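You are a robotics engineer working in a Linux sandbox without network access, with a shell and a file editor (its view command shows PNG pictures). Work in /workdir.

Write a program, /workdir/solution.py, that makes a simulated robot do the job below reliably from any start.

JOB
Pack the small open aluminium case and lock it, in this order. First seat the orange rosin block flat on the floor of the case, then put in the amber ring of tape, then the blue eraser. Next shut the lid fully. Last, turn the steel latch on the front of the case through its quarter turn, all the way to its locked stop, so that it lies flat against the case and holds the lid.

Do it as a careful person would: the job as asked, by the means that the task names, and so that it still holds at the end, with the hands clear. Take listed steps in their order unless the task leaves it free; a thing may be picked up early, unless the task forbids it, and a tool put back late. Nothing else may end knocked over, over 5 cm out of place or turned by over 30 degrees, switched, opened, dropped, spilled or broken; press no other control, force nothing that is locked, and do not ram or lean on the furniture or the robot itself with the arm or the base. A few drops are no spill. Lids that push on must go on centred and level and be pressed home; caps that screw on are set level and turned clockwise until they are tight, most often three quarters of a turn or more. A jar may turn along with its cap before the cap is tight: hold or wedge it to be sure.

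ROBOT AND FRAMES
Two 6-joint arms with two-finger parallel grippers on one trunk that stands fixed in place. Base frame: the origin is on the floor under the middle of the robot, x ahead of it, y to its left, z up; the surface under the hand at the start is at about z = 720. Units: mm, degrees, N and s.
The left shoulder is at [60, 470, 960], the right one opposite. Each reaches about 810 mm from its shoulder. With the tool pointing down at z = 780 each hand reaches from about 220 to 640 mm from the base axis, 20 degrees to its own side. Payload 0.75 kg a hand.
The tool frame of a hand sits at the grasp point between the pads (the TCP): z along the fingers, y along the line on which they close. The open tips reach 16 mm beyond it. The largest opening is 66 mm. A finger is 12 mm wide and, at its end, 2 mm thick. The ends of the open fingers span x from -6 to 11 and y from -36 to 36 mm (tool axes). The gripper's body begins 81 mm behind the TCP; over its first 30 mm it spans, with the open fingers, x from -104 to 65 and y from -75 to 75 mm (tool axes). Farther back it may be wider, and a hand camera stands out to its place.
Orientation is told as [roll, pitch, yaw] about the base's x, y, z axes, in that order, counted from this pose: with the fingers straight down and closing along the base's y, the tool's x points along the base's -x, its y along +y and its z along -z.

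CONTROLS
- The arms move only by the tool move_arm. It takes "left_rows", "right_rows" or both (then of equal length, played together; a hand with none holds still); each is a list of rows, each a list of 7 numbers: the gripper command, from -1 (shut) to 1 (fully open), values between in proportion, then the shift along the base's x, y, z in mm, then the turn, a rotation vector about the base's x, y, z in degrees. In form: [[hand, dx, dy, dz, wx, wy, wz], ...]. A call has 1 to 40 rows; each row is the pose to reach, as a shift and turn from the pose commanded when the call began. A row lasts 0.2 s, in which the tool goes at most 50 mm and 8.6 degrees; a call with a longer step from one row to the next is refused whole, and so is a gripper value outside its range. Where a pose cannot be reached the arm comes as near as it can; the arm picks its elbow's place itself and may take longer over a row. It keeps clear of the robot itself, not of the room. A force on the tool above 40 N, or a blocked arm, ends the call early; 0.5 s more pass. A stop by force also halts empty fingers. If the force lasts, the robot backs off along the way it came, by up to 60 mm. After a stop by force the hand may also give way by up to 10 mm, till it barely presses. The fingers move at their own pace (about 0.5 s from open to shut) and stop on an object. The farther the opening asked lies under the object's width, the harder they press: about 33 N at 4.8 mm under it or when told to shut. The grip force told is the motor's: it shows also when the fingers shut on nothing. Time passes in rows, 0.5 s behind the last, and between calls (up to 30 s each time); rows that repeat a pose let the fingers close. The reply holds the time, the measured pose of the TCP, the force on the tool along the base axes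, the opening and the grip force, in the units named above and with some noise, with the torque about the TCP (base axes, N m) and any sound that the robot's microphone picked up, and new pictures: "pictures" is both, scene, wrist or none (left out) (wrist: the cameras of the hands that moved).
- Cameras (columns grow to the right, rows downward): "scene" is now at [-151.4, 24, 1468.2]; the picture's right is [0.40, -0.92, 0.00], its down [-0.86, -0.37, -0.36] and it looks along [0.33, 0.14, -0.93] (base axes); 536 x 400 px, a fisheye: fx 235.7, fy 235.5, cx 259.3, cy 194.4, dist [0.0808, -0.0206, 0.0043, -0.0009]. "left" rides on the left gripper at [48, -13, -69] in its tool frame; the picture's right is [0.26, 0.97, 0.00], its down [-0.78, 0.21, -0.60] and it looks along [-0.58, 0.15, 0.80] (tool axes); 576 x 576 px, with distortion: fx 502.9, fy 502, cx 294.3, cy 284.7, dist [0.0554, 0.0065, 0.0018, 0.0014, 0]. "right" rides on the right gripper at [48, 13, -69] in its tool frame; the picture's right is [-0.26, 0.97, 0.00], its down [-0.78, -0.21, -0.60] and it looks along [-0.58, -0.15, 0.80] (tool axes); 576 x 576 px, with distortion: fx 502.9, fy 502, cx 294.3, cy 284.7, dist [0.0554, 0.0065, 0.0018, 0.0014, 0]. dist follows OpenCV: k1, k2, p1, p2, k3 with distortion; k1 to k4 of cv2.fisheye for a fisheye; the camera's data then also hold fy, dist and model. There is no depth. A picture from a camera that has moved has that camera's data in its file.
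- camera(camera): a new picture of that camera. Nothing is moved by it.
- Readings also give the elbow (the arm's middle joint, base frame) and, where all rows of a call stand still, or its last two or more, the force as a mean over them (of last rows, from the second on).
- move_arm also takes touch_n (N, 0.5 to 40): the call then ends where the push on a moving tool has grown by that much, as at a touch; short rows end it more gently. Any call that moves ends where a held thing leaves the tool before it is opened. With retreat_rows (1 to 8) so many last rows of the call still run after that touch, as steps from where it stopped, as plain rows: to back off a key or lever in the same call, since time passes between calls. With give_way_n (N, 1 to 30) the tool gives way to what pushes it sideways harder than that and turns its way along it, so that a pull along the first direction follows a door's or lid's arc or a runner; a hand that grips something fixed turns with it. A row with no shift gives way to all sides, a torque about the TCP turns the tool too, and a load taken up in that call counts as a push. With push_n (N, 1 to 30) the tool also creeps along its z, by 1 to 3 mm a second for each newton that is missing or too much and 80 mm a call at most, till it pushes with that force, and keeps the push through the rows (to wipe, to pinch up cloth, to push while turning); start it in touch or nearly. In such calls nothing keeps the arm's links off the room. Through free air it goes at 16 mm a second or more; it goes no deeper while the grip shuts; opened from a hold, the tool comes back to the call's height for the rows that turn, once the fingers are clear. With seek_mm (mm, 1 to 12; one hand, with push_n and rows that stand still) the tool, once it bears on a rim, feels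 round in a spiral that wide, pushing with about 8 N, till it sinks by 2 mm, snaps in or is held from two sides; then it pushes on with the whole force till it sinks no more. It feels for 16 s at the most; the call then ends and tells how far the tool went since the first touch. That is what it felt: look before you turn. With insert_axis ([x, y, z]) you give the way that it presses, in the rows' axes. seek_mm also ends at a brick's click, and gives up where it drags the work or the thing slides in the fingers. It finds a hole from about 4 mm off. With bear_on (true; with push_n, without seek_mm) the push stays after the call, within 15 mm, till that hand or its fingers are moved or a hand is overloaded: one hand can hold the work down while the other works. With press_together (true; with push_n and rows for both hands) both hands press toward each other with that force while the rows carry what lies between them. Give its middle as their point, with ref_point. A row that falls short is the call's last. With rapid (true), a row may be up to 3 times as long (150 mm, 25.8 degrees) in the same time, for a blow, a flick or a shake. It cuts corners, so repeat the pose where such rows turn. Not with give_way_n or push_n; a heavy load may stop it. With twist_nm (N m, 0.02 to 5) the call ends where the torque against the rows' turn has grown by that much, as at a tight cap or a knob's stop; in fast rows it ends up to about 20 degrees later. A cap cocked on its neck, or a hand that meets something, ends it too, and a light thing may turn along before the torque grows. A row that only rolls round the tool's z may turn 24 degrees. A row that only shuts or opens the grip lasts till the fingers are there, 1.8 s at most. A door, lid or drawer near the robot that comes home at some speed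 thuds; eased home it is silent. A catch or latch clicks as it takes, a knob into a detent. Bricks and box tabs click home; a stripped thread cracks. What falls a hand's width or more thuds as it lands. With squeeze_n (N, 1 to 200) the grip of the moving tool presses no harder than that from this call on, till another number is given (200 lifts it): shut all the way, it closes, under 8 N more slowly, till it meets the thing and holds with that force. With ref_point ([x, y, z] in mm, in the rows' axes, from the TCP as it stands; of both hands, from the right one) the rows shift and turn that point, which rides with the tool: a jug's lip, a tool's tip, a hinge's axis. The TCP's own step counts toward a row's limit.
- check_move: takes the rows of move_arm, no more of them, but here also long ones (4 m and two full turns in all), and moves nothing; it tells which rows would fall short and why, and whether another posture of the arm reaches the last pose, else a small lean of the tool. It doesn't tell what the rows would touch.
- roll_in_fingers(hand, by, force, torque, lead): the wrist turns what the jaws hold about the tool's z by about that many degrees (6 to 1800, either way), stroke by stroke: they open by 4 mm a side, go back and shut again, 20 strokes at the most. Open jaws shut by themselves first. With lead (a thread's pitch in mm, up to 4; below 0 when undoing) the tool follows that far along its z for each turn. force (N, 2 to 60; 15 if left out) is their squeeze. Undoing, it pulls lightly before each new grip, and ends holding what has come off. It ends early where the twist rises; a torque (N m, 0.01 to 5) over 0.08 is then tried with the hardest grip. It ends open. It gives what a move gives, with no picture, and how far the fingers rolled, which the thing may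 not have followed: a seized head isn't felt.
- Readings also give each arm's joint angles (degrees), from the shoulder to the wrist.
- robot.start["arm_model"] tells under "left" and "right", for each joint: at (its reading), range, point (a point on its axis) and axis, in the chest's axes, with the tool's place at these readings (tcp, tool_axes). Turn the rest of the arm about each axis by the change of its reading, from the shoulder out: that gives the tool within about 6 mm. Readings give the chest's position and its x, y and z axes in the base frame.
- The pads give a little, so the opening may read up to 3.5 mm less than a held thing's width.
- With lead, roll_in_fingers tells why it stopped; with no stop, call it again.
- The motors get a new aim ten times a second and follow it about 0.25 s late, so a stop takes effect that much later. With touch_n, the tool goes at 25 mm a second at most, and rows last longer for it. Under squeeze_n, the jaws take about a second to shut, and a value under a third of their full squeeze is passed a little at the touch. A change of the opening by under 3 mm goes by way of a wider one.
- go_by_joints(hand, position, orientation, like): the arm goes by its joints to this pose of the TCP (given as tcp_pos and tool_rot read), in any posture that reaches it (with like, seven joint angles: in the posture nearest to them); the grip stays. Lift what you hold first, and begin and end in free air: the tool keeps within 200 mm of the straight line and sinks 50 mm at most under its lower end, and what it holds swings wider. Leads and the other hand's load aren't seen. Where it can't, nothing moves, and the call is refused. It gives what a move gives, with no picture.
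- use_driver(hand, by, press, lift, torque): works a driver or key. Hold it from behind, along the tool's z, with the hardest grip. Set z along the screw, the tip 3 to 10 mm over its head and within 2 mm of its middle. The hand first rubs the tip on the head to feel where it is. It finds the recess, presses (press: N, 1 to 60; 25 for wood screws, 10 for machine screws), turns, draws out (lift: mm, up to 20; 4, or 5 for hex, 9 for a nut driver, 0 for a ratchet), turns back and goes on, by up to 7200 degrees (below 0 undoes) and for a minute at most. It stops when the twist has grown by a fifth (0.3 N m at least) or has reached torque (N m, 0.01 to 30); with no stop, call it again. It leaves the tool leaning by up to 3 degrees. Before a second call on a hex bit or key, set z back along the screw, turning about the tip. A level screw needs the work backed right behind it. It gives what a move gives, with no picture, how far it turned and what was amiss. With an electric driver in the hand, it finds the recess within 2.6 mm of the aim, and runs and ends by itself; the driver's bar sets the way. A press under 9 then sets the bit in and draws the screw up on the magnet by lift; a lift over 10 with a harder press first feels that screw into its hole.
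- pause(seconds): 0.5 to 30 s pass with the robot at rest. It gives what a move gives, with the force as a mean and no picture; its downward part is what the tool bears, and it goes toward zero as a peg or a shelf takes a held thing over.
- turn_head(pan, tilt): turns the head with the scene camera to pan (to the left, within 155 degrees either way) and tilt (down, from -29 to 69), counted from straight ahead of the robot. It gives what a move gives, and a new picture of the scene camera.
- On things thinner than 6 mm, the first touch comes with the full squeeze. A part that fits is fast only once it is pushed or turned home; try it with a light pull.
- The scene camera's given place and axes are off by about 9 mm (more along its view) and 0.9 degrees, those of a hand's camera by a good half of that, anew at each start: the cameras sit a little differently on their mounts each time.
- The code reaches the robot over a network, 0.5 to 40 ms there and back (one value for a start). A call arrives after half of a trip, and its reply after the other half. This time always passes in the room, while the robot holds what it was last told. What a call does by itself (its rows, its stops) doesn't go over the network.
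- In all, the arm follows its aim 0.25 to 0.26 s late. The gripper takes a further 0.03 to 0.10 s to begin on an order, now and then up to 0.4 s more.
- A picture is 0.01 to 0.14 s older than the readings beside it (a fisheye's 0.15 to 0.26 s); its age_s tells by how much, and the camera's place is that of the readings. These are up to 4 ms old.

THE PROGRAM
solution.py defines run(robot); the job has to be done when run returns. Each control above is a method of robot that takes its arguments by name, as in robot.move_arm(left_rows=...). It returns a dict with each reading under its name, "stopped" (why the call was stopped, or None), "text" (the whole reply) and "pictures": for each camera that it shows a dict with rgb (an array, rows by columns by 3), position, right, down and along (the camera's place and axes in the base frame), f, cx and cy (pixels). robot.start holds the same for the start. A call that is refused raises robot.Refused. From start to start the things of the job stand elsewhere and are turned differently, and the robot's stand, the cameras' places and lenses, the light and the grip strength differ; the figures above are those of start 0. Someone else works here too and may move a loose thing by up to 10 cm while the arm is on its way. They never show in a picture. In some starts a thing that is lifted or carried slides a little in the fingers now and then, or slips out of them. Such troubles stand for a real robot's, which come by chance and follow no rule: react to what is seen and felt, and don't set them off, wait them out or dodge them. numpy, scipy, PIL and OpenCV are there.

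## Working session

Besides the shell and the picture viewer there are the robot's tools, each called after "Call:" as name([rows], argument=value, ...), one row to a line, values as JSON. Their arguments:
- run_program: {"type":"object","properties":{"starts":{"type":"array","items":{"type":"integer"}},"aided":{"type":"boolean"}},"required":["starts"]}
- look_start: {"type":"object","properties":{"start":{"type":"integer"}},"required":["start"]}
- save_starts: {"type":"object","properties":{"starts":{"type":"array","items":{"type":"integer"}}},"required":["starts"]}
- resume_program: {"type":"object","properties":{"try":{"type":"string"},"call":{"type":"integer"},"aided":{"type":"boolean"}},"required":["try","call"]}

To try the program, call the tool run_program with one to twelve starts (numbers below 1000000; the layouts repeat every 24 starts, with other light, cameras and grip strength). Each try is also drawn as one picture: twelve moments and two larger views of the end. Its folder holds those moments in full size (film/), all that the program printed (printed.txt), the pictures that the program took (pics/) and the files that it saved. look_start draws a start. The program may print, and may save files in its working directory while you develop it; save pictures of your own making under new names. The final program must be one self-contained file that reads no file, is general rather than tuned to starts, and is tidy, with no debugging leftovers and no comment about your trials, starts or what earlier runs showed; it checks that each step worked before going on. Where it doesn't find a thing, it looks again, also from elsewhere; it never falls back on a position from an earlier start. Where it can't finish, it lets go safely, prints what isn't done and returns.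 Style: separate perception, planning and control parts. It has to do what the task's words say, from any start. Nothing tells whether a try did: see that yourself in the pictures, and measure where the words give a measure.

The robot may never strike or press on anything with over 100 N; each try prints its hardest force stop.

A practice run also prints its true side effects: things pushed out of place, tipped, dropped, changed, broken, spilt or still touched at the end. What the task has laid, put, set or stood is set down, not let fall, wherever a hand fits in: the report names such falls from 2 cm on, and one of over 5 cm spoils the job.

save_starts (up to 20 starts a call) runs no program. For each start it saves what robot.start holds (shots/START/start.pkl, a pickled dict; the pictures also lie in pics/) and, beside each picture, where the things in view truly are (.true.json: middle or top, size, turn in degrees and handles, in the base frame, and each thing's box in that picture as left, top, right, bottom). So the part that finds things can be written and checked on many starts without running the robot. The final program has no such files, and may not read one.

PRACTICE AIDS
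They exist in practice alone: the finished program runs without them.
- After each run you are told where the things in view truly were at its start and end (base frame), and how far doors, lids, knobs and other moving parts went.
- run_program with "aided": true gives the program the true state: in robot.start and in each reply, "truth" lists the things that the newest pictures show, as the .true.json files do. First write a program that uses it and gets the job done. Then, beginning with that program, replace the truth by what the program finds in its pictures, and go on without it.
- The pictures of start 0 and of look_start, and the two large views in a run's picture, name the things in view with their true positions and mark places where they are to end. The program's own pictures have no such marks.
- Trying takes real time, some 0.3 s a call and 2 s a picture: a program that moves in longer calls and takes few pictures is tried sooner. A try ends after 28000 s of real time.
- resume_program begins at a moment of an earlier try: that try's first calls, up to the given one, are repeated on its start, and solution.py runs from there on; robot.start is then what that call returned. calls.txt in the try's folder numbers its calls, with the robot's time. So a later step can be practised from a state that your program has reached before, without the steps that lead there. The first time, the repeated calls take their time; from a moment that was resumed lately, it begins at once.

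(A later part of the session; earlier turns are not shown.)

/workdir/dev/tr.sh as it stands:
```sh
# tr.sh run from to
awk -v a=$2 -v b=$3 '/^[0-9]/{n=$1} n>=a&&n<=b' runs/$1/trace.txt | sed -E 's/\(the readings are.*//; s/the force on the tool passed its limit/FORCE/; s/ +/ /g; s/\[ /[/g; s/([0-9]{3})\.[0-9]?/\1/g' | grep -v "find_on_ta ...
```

Call:
run_program(starts=[40,42,43,44,45,48,49,50,51,52], aided=true)

```text
start 40: the program ran to its end; ended at 288 s after 120 calls; force stops 0; side effects: none; picture: runs/020_start40/film.png
truly, at the start (base frame, mm): rosin block middle [295.0, -82.0, 728.0], turned 90.0 degrees; parts case top [420.0, 0.0, 723.0], turned -90.0 degrees; amber tape roll middle [246.0, 52.0, 726.0], turned -59.0 degrees; blue eraser middle [292.0, 182.0, 724.0], turned 112.0 degrees; parts case lid middle [487.0, 0.0, 805.0], turned to 100.0 degrees (shut 0.0, open 100.0); aluminium parts case middle [420.0, 0.0, 745.0], turned -90.0 degrees; glass screen guard middle [552.0, 171.0, 720.0], turned 142.0 degrees; navy curtain middle [525.0, -482.0, 1033.0], its own corners [[505.0, -649.0, 153.0], [533.0, -308.0, 154.0], [537.0, -305.0, 1910.0], [519.0, -650.0, 1910.0]], 2% lying open; sealed cleaner tin middle [629.0, 74.0, 788.0], turned 83.0 degrees; alcohol bottle cap middle [669.0, -152.0, 822.0], turned 72.0 degrees; toothpick pot cap middle [659.0, -226.0, 784.0], turned 90.0 degrees; repair book cover middle [545.0, 338.0, 734.0], turned to -0.0 degrees (shut 0.0, open 180.0); repair book middle [545.0, 338.0, 727.0], turned 86.0 degrees; toothpick middle [650.0, -229.0, 753.0], turned 90.0 degrees; toothpick middle [654.0, -222.0, 753.0], turned 90.0 degrees; toothpick middle [655.0, -215.0, 753.0],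 turned 90.0 degrees
truly, at the end (base frame, mm): parts case lid middle [423.0, -2.0, 792.0], turned to -0.0 degrees (shut 0.0, open 100.0); parts case latch middle [380.0, -1.0, 756.0], turned to 0.1 degrees (shut 0.0, open 80.0); steel parts dish middle [490.0, 455.0, 728.0], turned 90.0 degrees; repair book cover middle [545.0, 338.0, 734.0], turned to -0.0 degrees (shut 0.0, open 180.0); repair book middle [545.0, 338.0, 727.0], turned 86.0 degrees; navy curtain middle [525.0, -482.0, 1033.0], its own corners [[505.0, -649.0, 153.0], [533.0, -308.0, 154.0], [537.0, -305.0, 1910.0], [519.0, -650.0, 1910.0]], 2% lying open; glass screen guard middle [552.0, 171.0, 720.0], turned 142.0 degrees; heating mat plug middle [440.0, 640.0, 753.0], turned 90.0 degrees; parts case handle middle [407.0, -1.0, 806.0], turned to -0.0 degrees (shut 0.0, open 178.0); aluminium parts case middle [423.0, -2.0, 745.0], turned -91.0 degrees; toothpick pot cap middle [659.0, -226.0, 784.0], turned 90.0 degrees; white wiping rag middle [643.0, 213.0, 724.0], its own corners [[643.0, 115.0, 721.0], [578.0, 207.0, 721.0], [646.0, 307.0, 721.0], [581.0, 221.0, 723.0]], 58% lying open; desk lamp cord middle [661.0, 427.0, 731.0]; alcohol bottle cap middle [669.0, -152.0, 822.0], turned 72.0 degrees; alcohol bottle middle [669.0, -152.0, 766.0], turned 72.0 degrees; sealed cleaner tin middle [629.0, 74.0, 788.0], turned 83.0 degrees
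truly, parts that move: parts case lid turns from 0 (shut) to 100 (open) degrees: 100 at the start, -0 to 100 on the way, -0 at the end; repair book cover turns from 0 (shut) to 180 (open) degrees: -0 at the start, -0 to -0 on the way, -0 at the end; parts case latch turns from 0 (shut) to 80 (open) degrees: 80 at the start, 0.1 to 80 on the way, 0.1 at the end; parts case handle turns from 0 (shut) to 178 (open) degrees: 0 at the start, 0 to 0.1 on the way, -0 at the end; nipper handle turns from 0 (shut) to 28 (open) degrees: -0 at the start, -0 to -0 on the way, -0 at the end; lamp lower arm turns from -15 (shut) to 35 (open) degrees: -0 at the start, -0 to -0 on the way, -0 at the end
The case is packed, shut and locked.

start 42: the program ran to its end; ended at 299 s after 123 calls; force stops 0; side effects: none; picture: runs/020_start42/film.png
truly, at the start (base frame, mm): rosin block middle [282.0, -163.0, 728.0], turned 77.0 degrees; parts case top [420.0, 50.0, 723.0], turned -90.0 degrees; amber tape roll middle [246.0, -62.0, 726.0], turned 132.0 degrees; parts case lid middle [487.0, 50.0, 805.0], turned to 100.0 degrees (shut 0.0, open 100.0); parts case latch middle [365.0, 50.0, 743.0], turned to 80.0 degrees (shut 0.0, open 80.0); aluminium parts case middle [420.0, 50.0, 745.0], turned -90.0 degrees; glass screen guard middle [552.0, 221.0, 720.0], turned 142.0 degrees; sealed cleaner tin middle [629.0, 123.0, 788.0], turned 83.0 degrees; repair book cover middle [545.0, 388.0, 734.0], turned to -0.0 degrees (shut 0.0, open 180.0); lamp lower arm middle [739.0, 258.0, 942.0], turned to -0.0 degrees (shut -15.0, open 35.0); repair book middle [545.0, 388.0, 727.0], turned 86.0 degrees; navy curtain middle [524.0, -432.0, 1033.0], its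 own corners [[504.0, -599.0, 153.0], [533.0, -258.0, 154.0], [537.0, -255.0, 1910.0], [519.0, -600.0, 1910.0]], 2% lying open; phone display middle [677.0, 117.0, 792.0], turned 173.0 degrees; alcohol bottle cap middle [669.0, -102.0, 822.0], turned 72.0 degrees; white wiping rag middle [643.0, 263.0, 724.0], its own corners [[643.0, 164.0, 721.0], [579.0, 256.0, 721.0], [646.0, 357.0, 721.0], [581.0, 271.0, 723.0]], 58% lying open; toothpick pot cap middle [659.0, -176.0, 784.0], turned 90.0 degrees
truly, at the end (base frame, mm): parts case lid middle [425.0, 46.0, 792.0], turned to -0.0 degrees (shut 0.0, open 100.0); parts case latch middle [383.0, 48.0, 756.0], turned to 0.1 degrees (shut 0.0, open 80.0); navy curtain middle [524.0, -432.0, 1033.0], its own corners [[504.0, -599.0, 153.0], [533.0, -258.0, 154.0], [537.0, -255.0, 1910.0], [519.0, -600.0, 1910.0]], 2% lying open; repair book cover middle [545.0, 388.0, 734.0], turned to -0.0 degrees (shut 0.0, open 180.0); repair book middle [545.0, 388.0, 727.0], turned 86.0 degrees; parts case handle middle [410.0, 47.0, 806.0], turned to -0.0 degrees (shut 0.0, open 178.0); glass screen guard middle [552.0, 221.0, 720.0], turned 142.0 degrees; aluminium parts case middle [425.0, 46.0, 745.0], turned -92.0 degrees; desk lamp plug middle [570.0, 570.0, 753.0], turned 90.0 degrees; white wiping rag middle [643.0, 263.0, 724.0], its own corners [[643.0, 164.0, 721.0], [579.0, 256.0, 721.0], [646.0, 357.0, 721.0], [581.0, 271.0, 723.0]], 58% lying open; heating mat plug middle [440.0, 690.0, 753.0], turned 90.0 degrees; sealed cleaner tin middle [629.0, 123.0, 788.0], turned 83.0 degrees; toothpick pot cap middle [659.0, -176.0, 784.0], turned 90.0 degrees; lamp swivel middle [718.0, 288.0, 767.0], turned to -0.0 degrees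 (shut -70.0, open 70.0); nipper handle middle [687.0, 190.0, 728.0], turned to -0.0 degrees (shut 0.0, open 28.0); phone display middle [677.0, 117.0, 792.0], turned 173.0 degrees
truly, parts that move: parts case lid turns from 0 (shut) to 100 (open) degrees: 100 at the start, -0 to 100 on the way, -0 at the end; parts case latch turns from 0 (shut) to 80 (open) degrees: 80 at the start, 0.1 to 80 on the way, 0.1 at the end; repair book cover turns from 0 (shut) to 180 (open) degrees: -0 at the start, -0 to -0 on the way, -0 at the end; lamp lower arm turns from -15 (shut) to 35 (open) degrees: -0 at the start, -0 to -0 on the way, -0 at the end; parts case handle turns from 0 (shut) to 178 (open) degrees: 0 at the start, 0 to 0.1 on the way, -0 at the end; nipper handle turns from 0 (shut) to 28 (open) degrees: -0 at the start, -0 to -0 on the way, -0 at the end; lamp swivel turns from -70 (shut) to 70 (open) degrees: -0 at the start, -0 to -0 on the way, -0 at the end
the rosin block is no longer where it was; trying again
The case is packed, shut and locked.

start 43: the program ran to its end; ended at 281 s after 119 calls; force stops 0; side effects: none; picture: runs/020_start43/film.png
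truly, at the start (base frame, mm): rosin block middle [413.0, -232.0, 728.0], turned 50.0 degrees; blue eraser middle [440.0, 107.0, 724.0], turned -171.0 degrees; parts case lid middle [537.0, 0.0, 805.0], turned to 100.0 degrees (shut 0.0, open 100.0); parts case latch middle [415.0, 0.0, 743.0], turned to 80.0 degrees (shut 0.0, open 80.0); parts case handle middle [554.0, 0.0, 817.0], turned to 0.0 degrees (shut 0.0, open 178.0); aluminium parts case middle [470.0, 0.0, 745.0], turned -90.0 degrees; navy curtain middle [574.0, -482.0, 1033.0], its own corners [[554.0, -649.0, 153.0], [583.0, -308.0, 154.0], [587.0, -305.0, 1910.0], [569.0, -650.0, 1910.0]], 2% lying open; glass screen guard middle [602.0, 171.0, 720.0], turned 142.0 degrees; alcohol bottle cap middle [719.0, -152.0, 822.0], turned 72.0 degrees; sealed cleaner tin middle [679.0, 73.0, 788.0], turned 83.0 degrees
truly, at the end (base frame, mm): parts case lid middle [474.0, -4.0, 792.0], turned to -0.0 degrees (shut 0.0, open 100.0); parts case latch middle [432.0, -2.0, 756.0], turned to 0.1 degrees (shut 0.0, open 80.0); steel parts dish middle [540.0, 455.0, 728.0], turned 90.0 degrees; repair book cover middle [595.0, 338.0, 734.0], turned to -0.0 degrees (shut 0.0, open 180.0); repair book middle [595.0, 338.0, 727.0], turned 86.0 degrees; navy curtain middle [574.0, -482.0, 1033.0], its own corners [[554.0, -649.0, 153.0], [583.0, -308.0, 154.0], [587.0, -305.0, 1910.0], [569.0, -650.0, 1910.0]], 2% lying open; heating mat plug middle [490.0, 640.0, 753.0], turned 90.0 degrees; glass screen guard middle [602.0, 171.0, 720.0], turned 142.0 degrees; parts case handle middle [459.0, -3.0, 806.0], turned to -0.0 degrees (shut 0.0, open 178.0); aluminium parts case middle [474.0, -4.0, 745.0],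 turned -93.0 degrees; toothpick middle [700.0, -229.0, 753.0], turned 90.0 degrees; toothpick pot cap middle [709.0, -226.0, 784.0], turned 90.0 degrees; white wiping rag middle [693.0, 213.0, 724.0], its own corners [[693.0, 114.0, 721.0], [629.0, 206.0, 721.0], [696.0, 307.0, 721.0], [631.0, 221.0, 723.0]], 58% lying open; toothpick middle [706.0, -230.0, 753.0], turned 90.0 degrees; toothpick middle [704.0, -222.0, 753.0], turned 90.0 degrees; toothpick middle [705.0, -215.0, 753.0], turned 90.0 degrees
truly, parts that move: parts case lid turns from 0 (shut) to 100 (open) degrees: 100 at the start, -0 to 100 on the way, -0 at the end; parts case latch turns from 0 (shut) to 80 (open) degrees: 80 at the start, 0.1 to 80 on the way, 0.1 at the end; parts case handle turns from 0 (shut) to 178 (open) degrees: 0 at the start, 0 to 0.2 on the way, -0 at the end; repair book cover turns from 0 (shut) to 180 (open) degrees: -0 at the start, -0 to -0 on the way, -0 at the end; nipper handle turns from 0 (shut) to 28 (open) degrees: -0 at the start, -0 to -0 on the way, -0 at the end; lamp swivel turns from -70 (shut) to 70 (open) degrees: -0 at the start, -0 to -0 on the way, -0 at the end
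The case is packed, shut and locked.

start 44: the program ran to its end; ended at 296 s after 125 calls; force stops 0; side effects: none; picture: runs/020_start44/film.png
truly, at the start (base frame, mm): rosin block middle [365.0, -162.0, 728.0], turned -76.0 degrees; parts case top [470.0, 0.0, 723.0], turned -90.0 degrees; amber tape roll middle [264.0, -49.0, 726.0], turned -97.0 degrees; blue eraser middle [391.0, 255.0, 724.0], turned -83.0 degrees; parts case lid middle [537.0, 0.0, 805.0], turned to 100.0 degrees (shut 0.0, open 100.0); parts case latch middle [415.0, 0.0, 743.0], turned to 80.0 degrees (shut 0.0, open 80.0); parts case handle middle [554.0, 0.0, 817.0], turned to 0.0 degrees (shut 0.0, open 178.0); aluminium parts case middle [470.0, 0.0, 745.0], turned -90.0 degrees; navy curtain middle [574.0, -482.0, 1033.0], its own corners [[554.0, -649.0, 153.0], [583.0, -308.0, 154.0], [587.0, -305.0, 1910.0], [569.0, -650.0, 1910.0]], 2% lying open; alcohol bottle cap middle [719.0, -152.0, 822.0], turned 72.0 degrees; toothpick pot cap middle [709.0, -226.0, 784.0], turned 90.0 degrees; toothpick middle [700.0, -229.0, 753.0], turned 90.0 degrees; toothpick middle [704.0, -222.0, 753.0], turned 90.0 degrees; toothpick middle [705.0, -215.0, 753.0], turned 90.0 degrees; alcohol bottle middle [719.0, -152.0, 766.0], turned 72.0 degrees; toothpick pot middle [709.0, -226.0, 752.0], turned 90.0 degrees
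truly, at the end (base frame, mm): parts case lid middle [473.0, -4.0, 792.0], turned to -0.0 degrees (shut 0.0, open 100.0); parts case latch middle [431.0, -2.0, 756.0], turned to 0.1 degrees (shut 0.0, open 80.0); steel parts dish middle [540.0, 455.0, 728.0], turned 90.0 degrees; repair book cover middle [595.0, 338.0, 734.0], turned to -0.0 degrees (shut 0.0, open 180.0); repair book middle [595.0, 338.0, 727.0], turned 86.0 degrees; navy curtain middle [574.0, -482.0, 1033.0], its own corners [[554.0, -649.0, 153.0], [583.0, -308.0, 154.0], [587.0, -305.0, 1910.0], [569.0, -650.0, 1910.0]], 2% lying open; heating mat plug middle [490.0, 640.0, 753.0], turned 90.0 degrees; glass screen guard middle [602.0, 171.0, 720.0], turned 142.0 degrees; parts case handle middle [458.0, -3.0, 806.0], turned to -0.0 degrees (shut 0.0, open 178.0); aluminium parts case middle [473.0, -4.0, 745.0], turned -92.0 degrees; toothpick pot cap middle [709.0, -226.0, 784.0], turned 90.0 degrees; white wiping rag middle [693.0, 213.0, 724.0], its own corners [[693.0, 114.0, 721.0], [629.0, 206.0, 721.0], [696.0, 307.0, 721.0], [631.0, 221.0, 723.0]], 58% lying open; desk lamp cord middle [711.0, 427.0, 731.0]
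truly, parts that move: parts case lid turns from 0 (shut) to 100 (open) degrees: 100 at the start, -0 to 100 on the way, -0 at the end; parts case latch turns from 0 (shut) to 80 (open) degrees: 80 at the start, 0.1 to 80 on the way, 0.1 at the end; parts case handle turns from 0 (shut) to 178 (open) degrees: 0 at the start, 0 to 0.1 on the way, -0 at the end; repair book cover turns from 0 (shut) to 180 (open) degrees: -0 at the start, -0 to -0 on the way, -0 at the end; nipper handle turns from 0 (shut) to 28 (open) degrees: -0 at the start, -0 to -0 on the way, -0 at the end; lamp lower arm turns from -15 (shut) to 35 (open) degrees: -0 at the start, -0 to -0 on the way, -0 at the end; lamp swivel turns from -70 (shut) to 70 (open) degrees: -0 at the start, -0 to -0 on the way, -0 at the end
The case is packed, shut and locked.

start 45: the program ran to its end; ended at 312 s after 131 calls; force stops 0; side effects: none; picture: runs/020_start45/film.png
truly, at the start (base frame, mm): rosin block middle [349.0, -269.0, 728.0], turned 10.0 degrees; parts case top [420.0, -50.0, 723.0], turned -90.0 degrees; amber tape roll middle [363.0, 69.0, 726.0], turned -132.0 degrees; parts case lid middle [487.0, -50.0, 805.0], turned to 100.0 degrees (shut 0.0, open 100.0); parts case latch middle [365.0, -50.0, 743.0], turned to 80.0 degrees (shut 0.0, open 80.0); parts case handle middle [504.0, -50.0, 817.0], turned to 0.0 degrees (shut 0.0, open 178.0); aluminium parts case middle [420.0, -50.0, 745.0], turned -90.0 degrees; navy curtain middle [524.0, -532.0, 1033.0], its own corners [[504.0, -699.0, 153.0], [533.0, -358.0, 154.0], [537.0, -355.0, 1910.0], [519.0, -700.0, 1910.0]], 2% lying open; glass screen guard middle [552.0, 121.0, 720.0], turned 142.0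 degrees; sealed cleaner tin middle [629.0, 23.0, 788.0], turned 83.0 degrees; phone display middle [677.0, 17.0, 792.0], turned 173.0 degrees; alcohol bottle cap middle [669.0, -202.0, 822.0], turned 72.0 degrees; repair book cover middle [545.0, 288.0, 734.0], turned to -0.0 degrees (shut 0.0, open 180.0); repair book middle [545.0, 288.0, 727.0], turned 86.0 degrees; toothpick pot cap middle [659.0, -276.0, 784.0], turned 90.0 degrees; white wiping rag middle [643.0, 163.0, 724.0], its own corners [[643.0, 64.0, 721.0], [579.0, 156.0, 721.0], [646.0, 257.0, 721.0], [581.0, 171.0, 723.0]], 58% lying open
truly, at the end (base frame, mm): parts case lid middle [422.0, -48.0, 792.0], turned to -0.0 degrees (shut 0.0, open 100.0); parts case latch middle [379.0, -44.0, 756.0], turned to 0.1 degrees (shut 0.0, open 80.0); steel parts dish middle [490.0, 405.0, 728.0], turned 90.0 degrees; repair book cover middle [545.0, 288.0, 734.0], turned to -0.0 degrees (shut 0.0, open 180.0); repair book middle [545.0, 288.0, 727.0], turned 86.0 degrees; heating mat plug middle [440.0, 590.0, 753.0], turned 90.0 degrees; navy curtain middle [524.0, -532.0, 1033.0], its own corners [[504.0, -699.0, 153.0], [533.0, -358.0, 154.0], [537.0, -355.0, 1910.0], [519.0, -700.0, 1910.0]], 2% lying open; desk lamp plug middle [570.0, 470.0, 753.0], turned 90.0 degrees; parts case handle middle [406.0, -46.0, 806.0], turned to -0.0 degrees (shut 0.0, open 178.0); aluminium parts case middle [422.0, -48.0, 745.0], turned -95.0 degrees; toothpick pot cap middle [659.0, -276.0, 784.0], turned 90.0 degrees; glass screen guard middle [552.0, 121.0, 720.0], turned 142.0 degrees; alcohol bottle cap middle [669.0, -202.0, 822.0], turned 72.0 degrees; desk lamp cord middle [661.0, 377.0, 731.0]; alcohol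 bottle middle [669.0, -202.0, 766.0], turned 72.0 degrees; white wiping rag middle [643.0, 163.0, 724.0], its own corners [[643.0, 64.0, 721.0], [579.0, 156.0, 721.0], [646.0, 257.0, 721.0], [581.0, 171.0, 723.0]], 58% lying open
truly, parts that move: parts case lid turns from 0 (shut) to 100 (open) degrees: 100 at the start, -0 to 100 on the way, -0 at the end; parts case latch turns from 0 (shut) to 80 (open) degrees: 80 at the start, 0.1 to 80 on the way, 0.1 at the end; parts case handle turns from 0 (shut) to 178 (open) degrees: 0 at the start, 0 to 0.2 on the way, -0 at the end; repair book cover turns from 0 (shut) to 180 (open) degrees: -0 at the start, -0 to -0 on the way, -0 at the end; nipper handle turns from 0 (shut) to 28 (open) degrees: -0 at the start, -0 to -0 on the way, -0 at the end; lamp swivel turns from -70 (shut) to 70 (open) degrees: -0 at the start, -0 to -0 on the way, -0 at the end
The case is packed, shut and locked.

start 48: the program ran to its end; ended at 286 s after 119 calls; force stops 0; side effects: none; picture: runs/020_start48/film.png
truly, at the start (base frame, mm): rosin block middle [426.0, -242.0, 728.0], turned 169.0 degrees; amber tape roll middle [271.0, -17.0, 726.0], turned 30.0 degrees; blue eraser middle [267.0, 97.0, 724.0], turned -7.0 degrees; parts case lid middle [537.0, 0.0, 805.0], turned to 100.0 degrees (shut 0.0, open 100.0); parts case latch middle [415.0, 0.0, 743.0], turned to 80.0 degrees (shut 0.0, open 80.0); parts case handle middle [554.0, 0.0, 817.0], turned to 0.0 degrees (shut 0.0, open 178.0); aluminium parts case middle [470.0, 0.0, 745.0], turned -90.0 degrees; glass screen guard middle [602.0, 171.0, 720.0], turned 142.0 degrees; sealed cleaner tin middle [679.0, 73.0, 788.0], turned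 83.0 degrees
truly, at the end (base frame, mm): parts case lid middle [474.0, -4.0, 792.0], turned to -0.0 degrees (shut 0.0, open 100.0); parts case latch middle [431.0, -2.0, 756.0], turned to 0.1 degrees (shut 0.0, open 80.0); repair book cover middle [595.0, 338.0, 734.0], turned to -0.0 degrees (shut 0.0, open 180.0); repair book middle [595.0, 338.0, 727.0], turned 86.0 degrees; navy curtain middle [574.0, -482.0, 1033.0], its own corners [[554.0, -649.0, 153.0], [583.0, -308.0, 154.0], [587.0, -305.0, 1910.0], [569.0, -650.0, 1910.0]], 2% lying open; heating mat plug middle [490.0, 640.0, 753.0], turned 90.0 degrees; parts case handle middle [458.0, -3.0, 806.0], turned to -0.0 degrees (shut 0.0, open 178.0); glass screen guard middle [602.0, 171.0, 720.0], turned 142.0 degrees; aluminium parts case middle [474.0, -4.0, 745.0], turned -93.0 degrees; toothpick pot cap middle [709.0, -226.0, 784.0], turned 90.0 degrees; white wiping rag middle [693.0, 213.0, 724.0], its own corners [[693.0, 114.0, 721.0], [629.0, 206.0, 721.0], [696.0, 307.0, 721.0], [631.0, 221.0, 723.0]], 58% lying open; toothpick middle [706.0, -230.0, 753.0], turned 90.0 degrees; toothpick middle [704.0, -222.0, 753.0], turned 90.0 degrees; desk lamp cord middle [711.0, 427.0, 731.0]
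truly, parts that move: parts case lid turns from 0 (shut) to 100 (open) degrees: 100 at the start, -0 to 100 on the way, -0 at the end; parts case latch turns from 0 (shut) to 80 (open) degrees: 80 at the start, 0.1 to 80 on the way, 0.1 at the end; parts case handle turns from 0 (shut) to 178 (open) degrees: 0 at the start, 0 to 0.1 on the way, -0 at the end; repair book cover turns from 0 (shut) to 180 (open) degrees: -0 at the start, -0 to -0 on the way, -0 at the end; nipper handle turns from 0 (shut) to 28 (open) degrees: -0 at the start, -0 to -0 on the way, -0 at the end; lamp lower arm turns from -15 (shut) to 35 (open) degrees: -0 at the start, -0 to -0 on the way, -0 at the end; lamp swivel turns from -70 (shut) to 70 (open) degrees: -0 at the start, -0 to -0 on the way, -0 at the end
The case is packed, shut and locked.

start 49: the program ran to its end; ended at 298 s after 124 calls; force stops 0; side effects: none; picture: runs/020_start49/film.png
truly, at the start (base frame, mm): rosin block middle [375.0, -84.0, 728.0], turned 167.0 degrees; amber tape roll middle [390.0, 49.0, 726.0], turned -16.0 degrees; blue eraser middle [397.0, 167.0, 724.0], turned 9.0 degrees; parts case lid middle [537.0, 0.0, 805.0], turned to 100.0 degrees (shut 0.0, open 100.0); parts case latch middle [415.0, 0.0, 743.0], turned to 80.0 degrees (shut 0.0, open 80.0); parts case handle middle [554.0, 0.0, 817.0], turned to 0.0 degrees (shut 0.0, open 178.0); aluminium parts case middle [470.0, 0.0, 745.0], turned -90.0 degrees; glass screen guard middle [602.0, 171.0, 720.0], turned 142.0 degrees; sealed cleaner tin middle [679.0, 73.0, 788.0], turned 83.0 degrees; navy curtain middle [574.0, -482.0, 1033.0], its own corners [[554.0, -649.0, 153.0], [583.0, -308.0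, 154.0], [587.0, -305.0, 1910.0], [569.0, -650.0, 1910.0]], 2% lying open; repair book cover middle [595.0, 338.0, 734.0], turned to -0.0 degrees (shut 0.0, open 180.0); repair book middle [595.0, 338.0, 727.0], turned 86.0 degrees; phone display middle [727.0, 67.0, 792.0], turned 173.0 degrees
truly, at the end (base frame, mm): parts case lid middle [473.0, -4.0, 792.0], turned to -0.0 degrees (shut 0.0, open 100.0); parts case latch middle [431.0, -2.0, 756.0], turned to 0.1 degrees (shut 0.0, open 80.0); steel parts dish middle [540.0, 455.0, 728.0], turned 90.0 degrees; repair book cover middle [595.0, 338.0, 734.0], turned to -0.0 degrees (shut 0.0, open 180.0); navy curtain middle [574.0, -482.0, 1033.0], its own corners [[554.0, -649.0, 153.0], [583.0, -308.0, 154.0], [587.0, -305.0, 1910.0], [569.0, -650.0, 1910.0]], 2% lying open; repair book middle [595.0, 338.0, 727.0], turned 86.0 degrees; heating mat plug middle [490.0, 640.0, 753.0], turned 90.0 degrees; parts case handle middle [458.0, -3.0, 806.0], turned to -0.0 degrees (shut 0.0, open 178.0); glass screen guard middle [602.0, 171.0, 720.0], turned 142.0 degrees; aluminium parts case middle [474.0, -4.0, 745.0], turned -92.0 degrees; toothpick pot cap middle [709.0, -226.0, 784.0], turned 90.0 degrees; white wiping rag middle [693.0, 213.0, 724.0], its own corners [[693.0, 114.0, 721.0], [629.0, 206.0, 721.0], [696.0, 307.0, 721.0], [631.0, 221.0, 723.0]], 58% lying open; desk lamp cord middle [711.0, 427.0, 731.0]
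truly, parts that move: parts case lid turns from 0 (shut) to 100 (open) degrees: 100 at the start, -0 to 100 on the way, -0 at the end; parts case latch turns from 0 (shut) to 80 (open) degrees: 80 at the start, 0.1 to 80 on the way, 0.1 at the end; parts case handle turns from 0 (shut) to 178 (open) degrees: 0 at the start, 0 to 0.1 on the way, -0 at the end; repair book cover turns from 0 (shut) to 180 (open) degrees: -0 at the start, -0 to -0 on the way, -0 at the end; nipper handle turns from 0 (shut) to 28 (open) degrees: -0 at the start, -0 to -0 on the way, -0 at the end; lamp lower arm turns from -15 (shut) to 35 (open) degrees: -0 at the start, -0 to -0 on the way, -0 at the end
The case is packed, shut and locked.

start 50: the program ran to its end; ended at 386 s after 158 calls; force stops 0; side effects: none; picture: runs/020_start50/film.png
truly, at the start (base frame, mm): rosin block middle [353.0, -44.0, 728.0], turned -158.0 degrees; parts case top [420.0, 50.0, 723.0], turned -90.0 degrees; amber tape roll middle [244.0, -29.0, 726.0], turned -32.0 degrees; blue eraser middle [362.0, 264.0, 724.0], turned -117.0 degrees; parts case lid middle [487.0, 50.0, 805.0], turned to 100.0 degrees (shut 0.0, open 100.0); parts case latch middle [365.0, 50.0, 743.0], turned to 80.0 degrees (shut 0.0, open 80.0); parts case handle middle [504.0, 50.0, 817.0], turned to 0.0 degrees (shut 0.0, open 178.0); aluminium parts case middle [420.0, 50.0, 745.0], turned -90.0 degrees; navy curtain middle [524.0, -432.0, 1033.0], its own corners [[504.0, -599.0, 153.0], [533.0, -258.0, 154.0], [537.0, -255.0, 1910.0], [519.0, -600.0, 1910.0]], 2% lying open
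truly, at the end (base frame, mm): parts case lid middle [426.0, 45.0, 792.0], turned to -0.0 degrees (shut 0.0, open 100.0); parts case latch middle [384.0, 47.0, 756.0], turned to 0.1 degrees (shut 0.0, open 80.0); navy curtain middle [524.0, -432.0, 1033.0], its own corners [[504.0, -599.0, 153.0], [533.0, -258.0, 154.0], [537.0, -255.0, 1910.0], [519.0, -600.0, 1910.0]], 2% lying open; repair book cover middle [545.0, 388.0, 734.0], turned to -0.0 degrees (shut 0.0, open 180.0); repair book middle [545.0, 388.0, 727.0], turned 86.0 degrees; glass screen guard middle [552.0, 221.0, 720.0], turned 142.0 degrees; parts case handle middle [411.0, 46.0, 806.0], turned to -0.0 degrees (shut 0.0, open 178.0); aluminium parts case middle [426.0, 45.0, 745.0], turned -93.0 degrees; desk lamp plug middle [570.0, 570.0, 753.0], turned 90.0 degrees; white wiping rag middle [643.0, 263.0, 724.0], its own corners [[643.0, 164.0, 721.0], [579.0, 256.0, 721.0], [646.0, 357.0, 721.0], [581.0, 271.0, 723.0]], 58% lying open; heating mat plug middle [440.0, 690.0, 753.0], turned 90.0 degrees; sealed cleaner tin middle [629.0, 123.0, 788.0], turned 83.0 degrees; toothpick pot cap middle [659.0, -176.0, 784.0], turned 90.0 degrees; lamp swivel middle [718.0, 288.0, 767.0], turned to -0.0 degrees (shut -70.0, open 70.0); nipper handle middle [687.0, 190.0, 728.0], turned to -0.0 degrees (shut 0.0, open 28.0); alcohol bottle cap middle [669.0, -102.0, 822.0], turned 72.0 degrees
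truly, parts that move: parts case lid turns from 0 (shut) to 100 (open) degrees: 100 at the start, -0 to 100 on the way, -0 at the end; parts case latch turns from 0 (shut) to 80 (open) degrees: 80 at the start, 0.1 to 80 on the way, 0.1 at the end; parts case handle turns from 0 (shut) to 178 (open) degrees: 0 at the start, 0 to 0.1 on the way, -0 at the end; repair book cover turns from 0 (shut) to 180 (open) degrees: -0 at the start, -0 to -0 on the way, -0 at the end; nipper handle turns from 0 (shut) to 28 (open) degrees: -0 at the start, -0 to -0 on the way, -0 at the end; lamp lower arm turns from -15 (shut) to 35 (open) degrees: -0 at the start, -0 to -0 on the way, -0 at the end; lamp swivel turns from -70 (shut) to 70 (open) degrees: -0 at the start, -0 to -0 on the way, -0 at the end
the rosin block is no longer where it was; trying again
the rosin block does not go in as it is held; trying again
the rosin block does not go in as it is held; trying again
the rosin block does not go in as it is held; trying again
The case is packed, shut and locked.

start 51: the program ran to its end; ended at 279 s after 113 calls; force stops 0; side effects: none; picture: runs/020_start51/film.png
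truly, at the start (base frame, mm): rosin block middle [365.0, -151.0, 728.0], turned 128.0 degrees; parts case top [470.0, -50.0, 723.0], turned -90.0 degrees; blue eraser middle [291.0, 154.0, 724.0], turned 113.0 degrees; parts case lid middle [537.0, -50.0, 805.0], turned to 100.0 degrees (shut 0.0, open 100.0); parts case latch middle [415.0, -50.0, 743.0], turned to 80.0 degrees (shut 0.0, open 80.0); parts case handle middle [554.0, -50.0, 817.0], turned to 0.0 degrees (shut 0.0, open 178.0); aluminium parts case middle [470.0, -50.0, 745.0], turned -90.0 degrees; navy curtain middle [574.0, -532.0, 1033.0], its own corners [[554.0, -699.0, 153.0], [583.0, -358.0, 154.0], [587.0, -355.0, 1910.0], [569.0, -700.0, 1910.0]], 2% lying open; alcohol bottle cap middle [719.0, -202.0, 822.0], turned 72.0 degrees; toothpick pot cap middle [709.0, -276.0, 784.0], turned 90.0 degrees; toothpick middle [700.0, -279.0, 753.0], turned 90.0 degrees; toothpick middle [704.0, -272.0, 753.0], turned 90.0 degrees; toothpick middle [705.0, -265.0, 753.0], turned 90.0 degrees; alcohol bottle middle [719.0, -202.0, 766.0], turned 72.0 degrees; toothpick middle [709.0, -273.0, 753.0], turned 90.0 degrees; toothpick pot middle [709.0, -276.0, 752.0], turned 90.0 degrees
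truly, at the end (base frame, mm): parts case lid middle [475.0, -55.0, 792.0], turned to -0.0 degrees (shut 0.0, open 100.0); parts case latch middle [433.0, -53.0, 756.0], turned to 0.1 degrees (shut 0.0, open 80.0); steel parts dish middle [540.0, 405.0, 728.0], turned 90.0 degrees; parts case handle middle [460.0, -54.0, 806.0], turned to -0.0 degrees (shut 0.0, open 178.0); heating mat plug middle [490.0, 590.0, 753.0], turned 90.0 degrees; repair book cover middle [595.0, 288.0, 734.0], turned to -0.0 degrees (shut 0.0, open 180.0); repair book middle [595.0, 288.0, 727.0], turned 86.0 degrees; navy curtain middle [574.0, -532.0, 1033.0], its own corners [[554.0, -699.0, 153.0], [583.0, -358.0, 154.0], [587.0, -355.0, 1910.0], [569.0, -700.0, 1910.0]], 2% lying open; aluminium parts case middle [476.0, -55.0, 745.0], turned -93.0 degrees; desk lamp plug middle [620.0, 470.0, 753.0], turned 90.0 degrees; glass screen guard middle [602.0, 121.0, 720.0], turned 142.0 degrees; toothpick pot cap middle [709.0, -276.0, 784.0], turned 90.0 degrees; toothpick middle [700.0, -279.0, 753.0], turned 90.0 degrees; toothpick middle [704.0, -272.0, 753.0], turned 90.0 degrees; toothpick middle [706.0, -280.0, 753.0], turned 90.0 degrees; toothpick middle [705.0, -265.0, 753.0], turned 90.0 degrees
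truly, parts that move: parts case lid turns from 0 (shut) to 100 (open) degrees: 100 at the start, -0 to 100 on the way, -0 at the end; parts case latch turns from 0 (shut) to 80 (open) degrees: 80 at the start, 0.1 to 80 on the way, 0.1 at the end; parts case handle turns from 0 (shut) to 178 (open) degrees: 0 at the start, 0 to 0.1 on the way, -0 at the end; repair book cover turns from 0 (shut) to 180 (open) degrees: -0 at the start, -0 to -0 on the way, -0 at the end; nipper handle turns from 0 (shut) to 28 (open) degrees: -0 at the start, -0 to -0 on the way, -0 at the end; lamp lower arm turns from -15 (shut) to 35 (open) degrees: -0 at the start, -0 to -0 on the way, -0 at the end
the rosin block is no longer where it was; trying again
The case is packed, shut and locked.

start 52: the program ran to its end; ended at 365 s after 158 calls; force stops 0; side effects: none; picture: runs/020_start52/film.png
truly, at the start (base frame, mm): rosin block middle [321.0, -284.0, 728.0], turned -64.0 degrees; amber tape roll middle [384.0, 76.0, 726.0], turned 50.0 degrees; blue eraser middle [263.0, 35.0, 724.0], turned 82.0 degrees; parts case lid middle [537.0, -50.0, 805.0], turned to 100.0 degrees (shut 0.0, open 100.0); parts case latch middle [415.0, -50.0, 743.0], turned to 80.0 degrees (shut 0.0, open 80.0); parts case handle middle [554.0, -50.0, 817.0], turned to 0.0 degrees (shut 0.0, open 178.0); aluminium parts case middle [470.0, -50.0, 745.0], turned -90.0 degrees; glass screen guard middle [602.0, 121.0, 720.0], turned 142.0 degrees; repair book cover middle [595.0, 288.0, 734.0], turned to -0.0 degrees (shut 0.0, open 180.0); repair book middle [595.0, 288.0, 727.0], turned 86.0 degrees; sealed cleaner tin middle [679.0, 23.0, 788.0], turned 83.0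 degrees; steel parts dish middle [540.0, 405.0, 728.0], turned 90.0 degrees; navy curtain middle [574.0, -532.0, 1033.0], its own corners [[554.0, -699.0, 153.0], [583.0, -358.0, 154.0], [587.0, -355.0, 1910.0], [569.0, -700.0, 1910.0]], 2% lying open; white wiping rag middle [693.0, 163.0, 724.0], its own corners [[693.0, 64.0, 721.0], [629.0, 156.0, 721.0], [696.0, 257.0, 721.0], [631.0, 171.0, 723.0]], 58% lying open; phone display middle [727.0, 17.0, 792.0], turned 173.0 degrees
truly, at the end (base frame, mm): amber tape roll middle [488.0, -62.0, 745.0], turned -9.0 degrees; blue eraser middle [492.0, -62.0, 755.0], turned 9.0 degrees; parts case lid middle [483.0, -59.0, 792.0], turned to -0.0 degrees (shut 0.0, open 100.0); steel parts dish middle [540.0, 405.0, 728.0], turned 90.0 degrees; parts case handle middle [468.0, -62.0, 806.0], turned to -0.0 degrees (shut 0.0, open 178.0); repair book cover middle [595.0, 288.0, 734.0], turned to -0.0 degrees (shut 0.0, open 180.0); heating mat plug middle [490.0, 590.0, 753.0], turned 90.0 degrees; repair book middle [595.0, 288.0, 727.0], turned 86.0 degrees; navy curtain middle [574.0, -532.0, 1033.0], its own corners [[554.0, -699.0, 153.0], [583.0, -358.0, 154.0], [587.0, -355.0, 1910.0], [569.0, -700.0, 1910.0]], 2% lying open; aluminium parts case middle [483.0, -59.0, 745.0], turned -81.0 degrees; desk lamp plug middle [620.0, 470.0, 753.0], turned 90.0 degrees; glass screen guard middle [602.0, 121.0, 720.0], turned 142.0 degrees; toothpick pot cap middle [709.0, -276.0, 784.0], turned 90.0 degrees; desk lamp cord middle [711.0, 377.0, 731.0]
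truly, parts that move: parts case lid turns from 0 (shut) to 100 (open) degrees: 100 at the start, -0 to 100 on the way, -0 at the end; parts case latch turns from 0 (shut) to 80 (open) degrees: 80 at the start, 0.1 to 80 on the way, 0.1 at the end; parts case handle turns from 0 (shut) to 178 (open) degrees: 0 at the start, 0 to 0.2 on the way, -0 at the end; repair book cover turns from 0 (shut) to 180 (open) degrees: -0 at the start, -0 to -0 on the way, -0 at the end; nipper handle turns from 0 (shut) to 28 (open) degrees: -0 at the start, -0 to -0 on the way, -0 at the end; lamp swivel turns from -70 (shut) to 70 (open) degrees: -0 at the start, -0 to -0 on the way, -0 at the end
the case is not where it was; trying again
the case is not where it was; trying again
the case is not where it was; trying again
The case is packed, shut and locked.
```

```bash
cd /workdir; python3 dev/sm.py 020 | grep -v "Fmax\|SETBACK" | sed -E "s/\| rosin \('7.., 't.'\)//; s/ y-?[0-9]+//g"; bash dev/tr.sh 020_start52 25 200 | grep -v "park\|fit_case\|measure_lid\|survey\|find_on" | sed -n '8,200p' | grep -n "" | awk '/case=|case_in|SETB|TEXT|lower|let_go/' | cut -c1-140
```

```text
020_40 mnt 84 93 | case 83 cal 1.0 | held 0.83 2.1 2.9 5.2 | take 2.5 low 4.0 | in 84 87  85 | latch -1 tc | rosin ('731', 't0') case 420,0,0 420,-1,-1 423,-2,-1
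      last seen | rosin 428,9,731 t0 | tape 430,12,745 t0 | eraser 429,10,755 t0
020_42 mnt 85 89 | case 84 cal 1.4 | held 0.79 1.5 2.3 2.0 | take 1.8 low 3.9 | in 71 81  78 | latch -1 tc | rosin ('731', 't0') case 420,50,0 422,46,-2 425,46,-2
      last seen | rosin 431,59,731 t0 | tape 433,56,745 t0 | eraser 426,62,755 t0
020_43 mnt 89 72 71 | case 83 cal 2.3 | held 0.8 1.9 3.3 1.8 | take 1.5 low 3.9 | in 69 88  88 | latch -1 tc | rosin ('731', 't0') case 470,0,0 473,-4,-3 474,-4,-3
      last seen | rosin 479,0,731 t0 | tape 485,-2,745 t0 | eraser 482,-3,755 t0
020_44 mnt 84 77 78 | case 75 cal 2.3 | held 0.86 2.7 4.3 1.7 | take 1.6 low 2.4 | in 66 86  76 | latch -1 tc | rosin ('731', 't0') case 470,0,0 472,-3,-2 473,-4,-2
      last seen | rosin 480,4,731 t0 | tape 478,7,745 t0 | eraser 480,10,755 t0
020_45 mnt 76 76 69 69 | case 84 cal 1.2 | held 0.86 2.2 1.9 4.1 | take 2.9 low 3.2 | in 97 85  87 | latch -1 tc | rosin ('731', 't0') case 420,-50,0 416,-43,-3 418,-47,-6 422,-48,-5
      last seen | rosin 430,-41,731 t0 | tape 435,-42,745 t0 | eraser 425,-39,755 t0
020_48 mnt 67 68 72 72 | case 86 cal 2.0 | held 0.83 2.7 4.4 2.2 | take 3.5 low 4.9 | in 99  86  83 | latch -1 tc | rosin ('731', 't0') case 470,0,0 472,-4,-3 474,-4,-3
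      last seen | rosin 478,7,731 t0 | tape 475,3,745 t0 | eraser 477,4,755 t0
020_49 mnt 80 76 76 | case 86 cal 1.1 | held 0.56 6.0 3.1 6.5 | take 1.5 low 2.2 | in 70 82  89 | latch -1 tc | rosin ('731', 't0') case 470,0,0 470,1,0 472,-3,-3 474,-4,-2
      last seen | rosin 475,4,731 t0 | tape 477,5,745 t0 | eraser 477,4,755 t0
020_50 mnt 83 94 | case 86 cal 1.8 | held 0.67 1.8 4.8 7.6 | take 1.8 low 6.1 | in  0/0 66 88  81 | latch -1 tc | rosin ('731', 't0') case 420,50,0 423,45,-3 426,45,-3
      last seen | rosin 432,57,731 t0 | tape 433,57,745 t0 | eraser 433,58,755 t0
020_51 mnt 81 98 | case 79 cal 1.4 | held 0.77 1.3 1.5 1.4 | take 1.8 low 2.7 | in 95 82  85 | latch 0 tc | rosin ('731', 't0') case 470,-50,0 474,-55,-3 476,-55,-3
      last seen | rosin 478,-56,731 t0 | tape 481,-54,745 t0 | eraser 480,-51,755 t0
020_52 mnt 86 98 | case 44 cal 2.1 | held 0.43 3.1 4.7 4.0 | take 2.1 low 4.9 | in 92 0/0 78  70 | latch None tc | rosin ('731', 't0') case 470,-50,0 479,-64,7 481,-60,9 483,-59,9
      last seen | rosin 488,-59,731 t0 | tape 488,-62,745 t0 | eraser 492,-62,755 t0
10: case_in_place True
11:46 129s r set_in_case/lower to [475 -51.7 768] miss [-4.9 -3.8 -4.1] w 34.9 q59 F22
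12:47 131s r set_in_case/lower to [475 -51.7 754] miss [-0.6 -1.3 -3.2] w 34.9 q58 F17
13:48 133s r set_in_case/lower to [475 -51.7 741] miss [-0.5 -0.9 -0.3] w 34.9 q58 F7
14:49 135s r set_in_case/lower to [475 -51.7 727] miss [0.5 -1.3 4.3] w 34.9 q58 F11
15:51 138s r let_go to [475 -53.8 785 ] miss [0.7 0. 1.7] w 41.9 q58 F11
30:67 PIC r rosin=482,-65,731 y97 t0; tape=476,-52,790 y5 t5; case=479,-64,745 y-83 t0;
32: case_in_place False
33:SETBACK the case is not where it was
41: case_in_place False
42:SETBACK the case is not where it was
50: case_in_place False
51:SETBACK the case is not where it was
54:80 194s r empty_hands/lower to [329 -209 748 ] miss [0.3 1. 2.1] w 38.4 q126 F12
55:81 196s r empty_hands/lower to [329 -209 735 ] miss [0.4 1. 1. ] w 38.4 q125 F13
56:82 198s r empty_hands/lower to [329 -209 721 ] miss [2.6 2.8 6. ] w 38.4 q125 F23
57:84 202s r empty_hands/let_go to [330 -208 785 ] miss [1.5 1.1 -0.5] w 46.7 q125 F12
74: case_in_place True
75:103 247s r set_in_case/lower to [486 -67. 780 ] miss [-0.2 0.2 -1. ] w 38.3 q59 F4
76:104 249s r set_in_case/lower to [486 -67. 766 ] miss [-0.8 0.9 -0.6] w 38.3 q60 F8
77:105 251s r set_in_case/lower to [486 -67. 753 ] miss [-2.2 -0.5 -2.8] w 38.3 q60 F18
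78:106 253s r set_in_case/lower to [486 -67. 739 ] miss [-0.3 0.1 4.4] w 38.3 q60 F11
79:108 256s r let_go to [485 -68.3 785 ] miss [0.5 0.6 0.3] w 46.2 q60 F10
101: case_in_place True
102:128 289s r set_in_case/lower to [490 -68. 774] miss [0.4 1.9 1.5] w 14.9 q66 F15
103:129 291s r set_in_case/lower to [490 -68. 761] miss [0.6 0.4 0.6] w 14.9 q67 F7
104:130 293s r set_in_case/lower to [490 -68. 747] miss [1.5 1.7 8.3] w 14.9 q67 F14
105:131 295s r let_go to [492 -66.3 761] miss [-1. -0.9 -2. ] w 14.9 q67 F23
106:133 298s r let_go to [489 -68.2 785 ] miss [-0.1 -0.1 -0.6] w 20.0 q67 F10
116:143 TEXT ['heard: thud']
119:146 PIC r rosin=485,-60,731 y99 t0; tape=486,-62,745 y-9 t0; eraser=489,-63,755 y9 t0; lid=0; case=481,-60,745 y-81 t0;
125:153 TEXT ['heard: click']
129:157 PIC r rosin=488,-59,731 y99 t0; tape=488,-62,745 y-9 t0; eraser=492,-62,755 y9 t0; latch=0; case=483,-59,745 y-81 t0;
```

```bash
cd /workdir && bash dev/tr.sh 020_start52 52 67 | grep -v "fit_case\|measure_lid"; echo; grep -n "case=416" runs/020_start45/trace.txt | cut -c1-20; bash dev/tr.sh 020_start45 50 80 | grep -v "fit_case\|measure_lid\|park" | cut -c1-125
```

```text
53 144s r locate/view_case/travel/go to [401 -83.4 876] miss [1.1 -2.1 0.9] w 65.9 q64 F13
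54 PIC r rosin=474,-53,731 y91 t0;
 find_in_case 0.92 [478 -52.7 729]
 plan_pick ('right', 'lean 26', 58.3) True
55 151s r close_in/travel/go to [363 51.8 774] miss [1. -0.4 0.8] w 65.9 q75 F7
56 PIC r
 find_on_table ring of tape 0.78 [387 76.9 725] 0
58 154s r close_in to [379 69.2 741] miss [0. -0.5 -0.6] w 57.9 q66 F25
59 PIC r
 find_on_table ring of tape 0.78 [387 76.9 726 ] -1
60 157s r take to [387 76.9 726] miss [-1. -0.2 -0.1] w 57.9 q61 F26
63 161s r take to [387 76.9 758] miss [-0.1 -0.5 -0.8] w 38.7 q62 F29
64 PIC r tape=385,76,757 y50 t0;
 find_held 0.81 [-0.3 -0.3 -0. ] [0.2 -0.1 -0.1]
65 165s r set_in_case/bring_over_seat/travel/go to [478 -52.7 794] miss [-0.1 -0.9 -1.4] w 38.7 q65 F24
66 166s r set_in_case/bring_over_seat to [478 -52.7 788] miss [0.6 0.6 0.8] w 38.7 q65 F6
67 PIC r rosin=482,-65,731 y97 t0; tape=476,-52,790 y5 t5; case=479,-64,745 y-83 t0;
 find_held 0.83 [0.5 0. -1.7] [0.2 0.3 -0.1]
 case_in_place False
SETBACK the case is not where it was

118:86 PIC l rosin=4
50 PIC r rosin=424,-44,790 y90 t7;
 find_held 0.88 [-0.3 0.1 -1.1] [-0.3 0.7 -0.3]
 case_in_place True
51 129s r set_in_case/lower to [416 -44.4 769] miss [-0.8 -3.2 -2.3] w 34.9 q76 F6
52 131s r set_in_case/lower to [416 -44.4 755] miss [-0.3 -2. -2.5] w 34.9 q77 F6
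53 133s r set_in_case/lower to [416 -44.4 742] miss [1.7 0. 1.2] w 34.9 q77 F11
54 135s r set_in_case/lower to [416 -44.4 728] miss [2.1 2. 5.6] w 34.9 q76 F20
56 138s r let_go to [417 -42.1 785 ] miss [-1.6 2.3 1. ] w 41.8 q76 F12
58 142s r locate/view_case/travel/go to [348 -75. 894] miss [0.4 1.5 0.8] w 65.9 q61 F9
59 PIC r rosin=426,-40,731 y92 t0;
 find_in_case 0.97 [421 -39.8 730]
 plan_pick ('right', 'lean 20', 58.3) True
60 149s r close_in/travel/go to [338 47.9 776] miss [-2.3 -2.7 -2.4] w 65.9 q74 F7
61 PIC r tape=413,75,726 y-138 t0;
 find_on_table ring of tape 0.85 [408 73.6 726] 1
 plan_pick ('right', 'lean 32', 51.3) True
62 154s r close_in/travel/go to [371 63.2 771] miss [0.5 0.3 -1.4] w 65.9 q63 F22
63 PIC r tape=451,80,726 y-137 t0;
 find_on_table ring of tape 0.84 [446 78.2 725] 2
 plan_pick ('left', 'lean 26', 58.3) True
65 165s l close_in/travel/go to [416 94.1 774] miss [0.1 1.2 1. ] w 66.1 q100 F15
66 PIC l
 find_on_table ring of tape 0.89 [445 77.5 726] 0
68 168s l close_in to [435 82.8 742] miss [1.1 2.3 -1.7] w 57.9 q95 F15
69 PIC l
 find_on_table ring of tape 0.91 [444 77.4 727] -10
70 170s l take to [444 77.4 727] miss [-0.8 0.3 -0.9] w 57.9 q92 F17
73 175s l take to [444 77.4 759] miss [0. 1. -2.2] w 38.7 q92 F10
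74 PIC l tape=452,81,757 y-137 t1;
 find_held 0.91 [0.3 0. -0.2] [-0.1 0.9 0. ]
76 187s l set_in_case/bring_over_seat/travel/go to [420 -41.8 793] miss [-3.5 -1.4 -1.7] w 38.7 q51 F7
77 188s l set_in_case/bring_over_seat to [420 -41.8 787] miss [-1.8 0.2 -2.8] w 38.7 q51 F6
78 PIC l tape=425,-38,785 y-109 t5;
 find_held 0.91 [0.5 0.1 -0.3] [0.1 1.2 -0.1]
 case_in_place True
79 191s l set_in_case/lower to [420 -41.8 767] miss [-0.8 2.3 -3.1] w 38.7 q51 F17
80 193s l set_in_case/lower to [420 -41.8 754] miss [-0.4 1.3 -1.2] w 38.7 q52 F8
```

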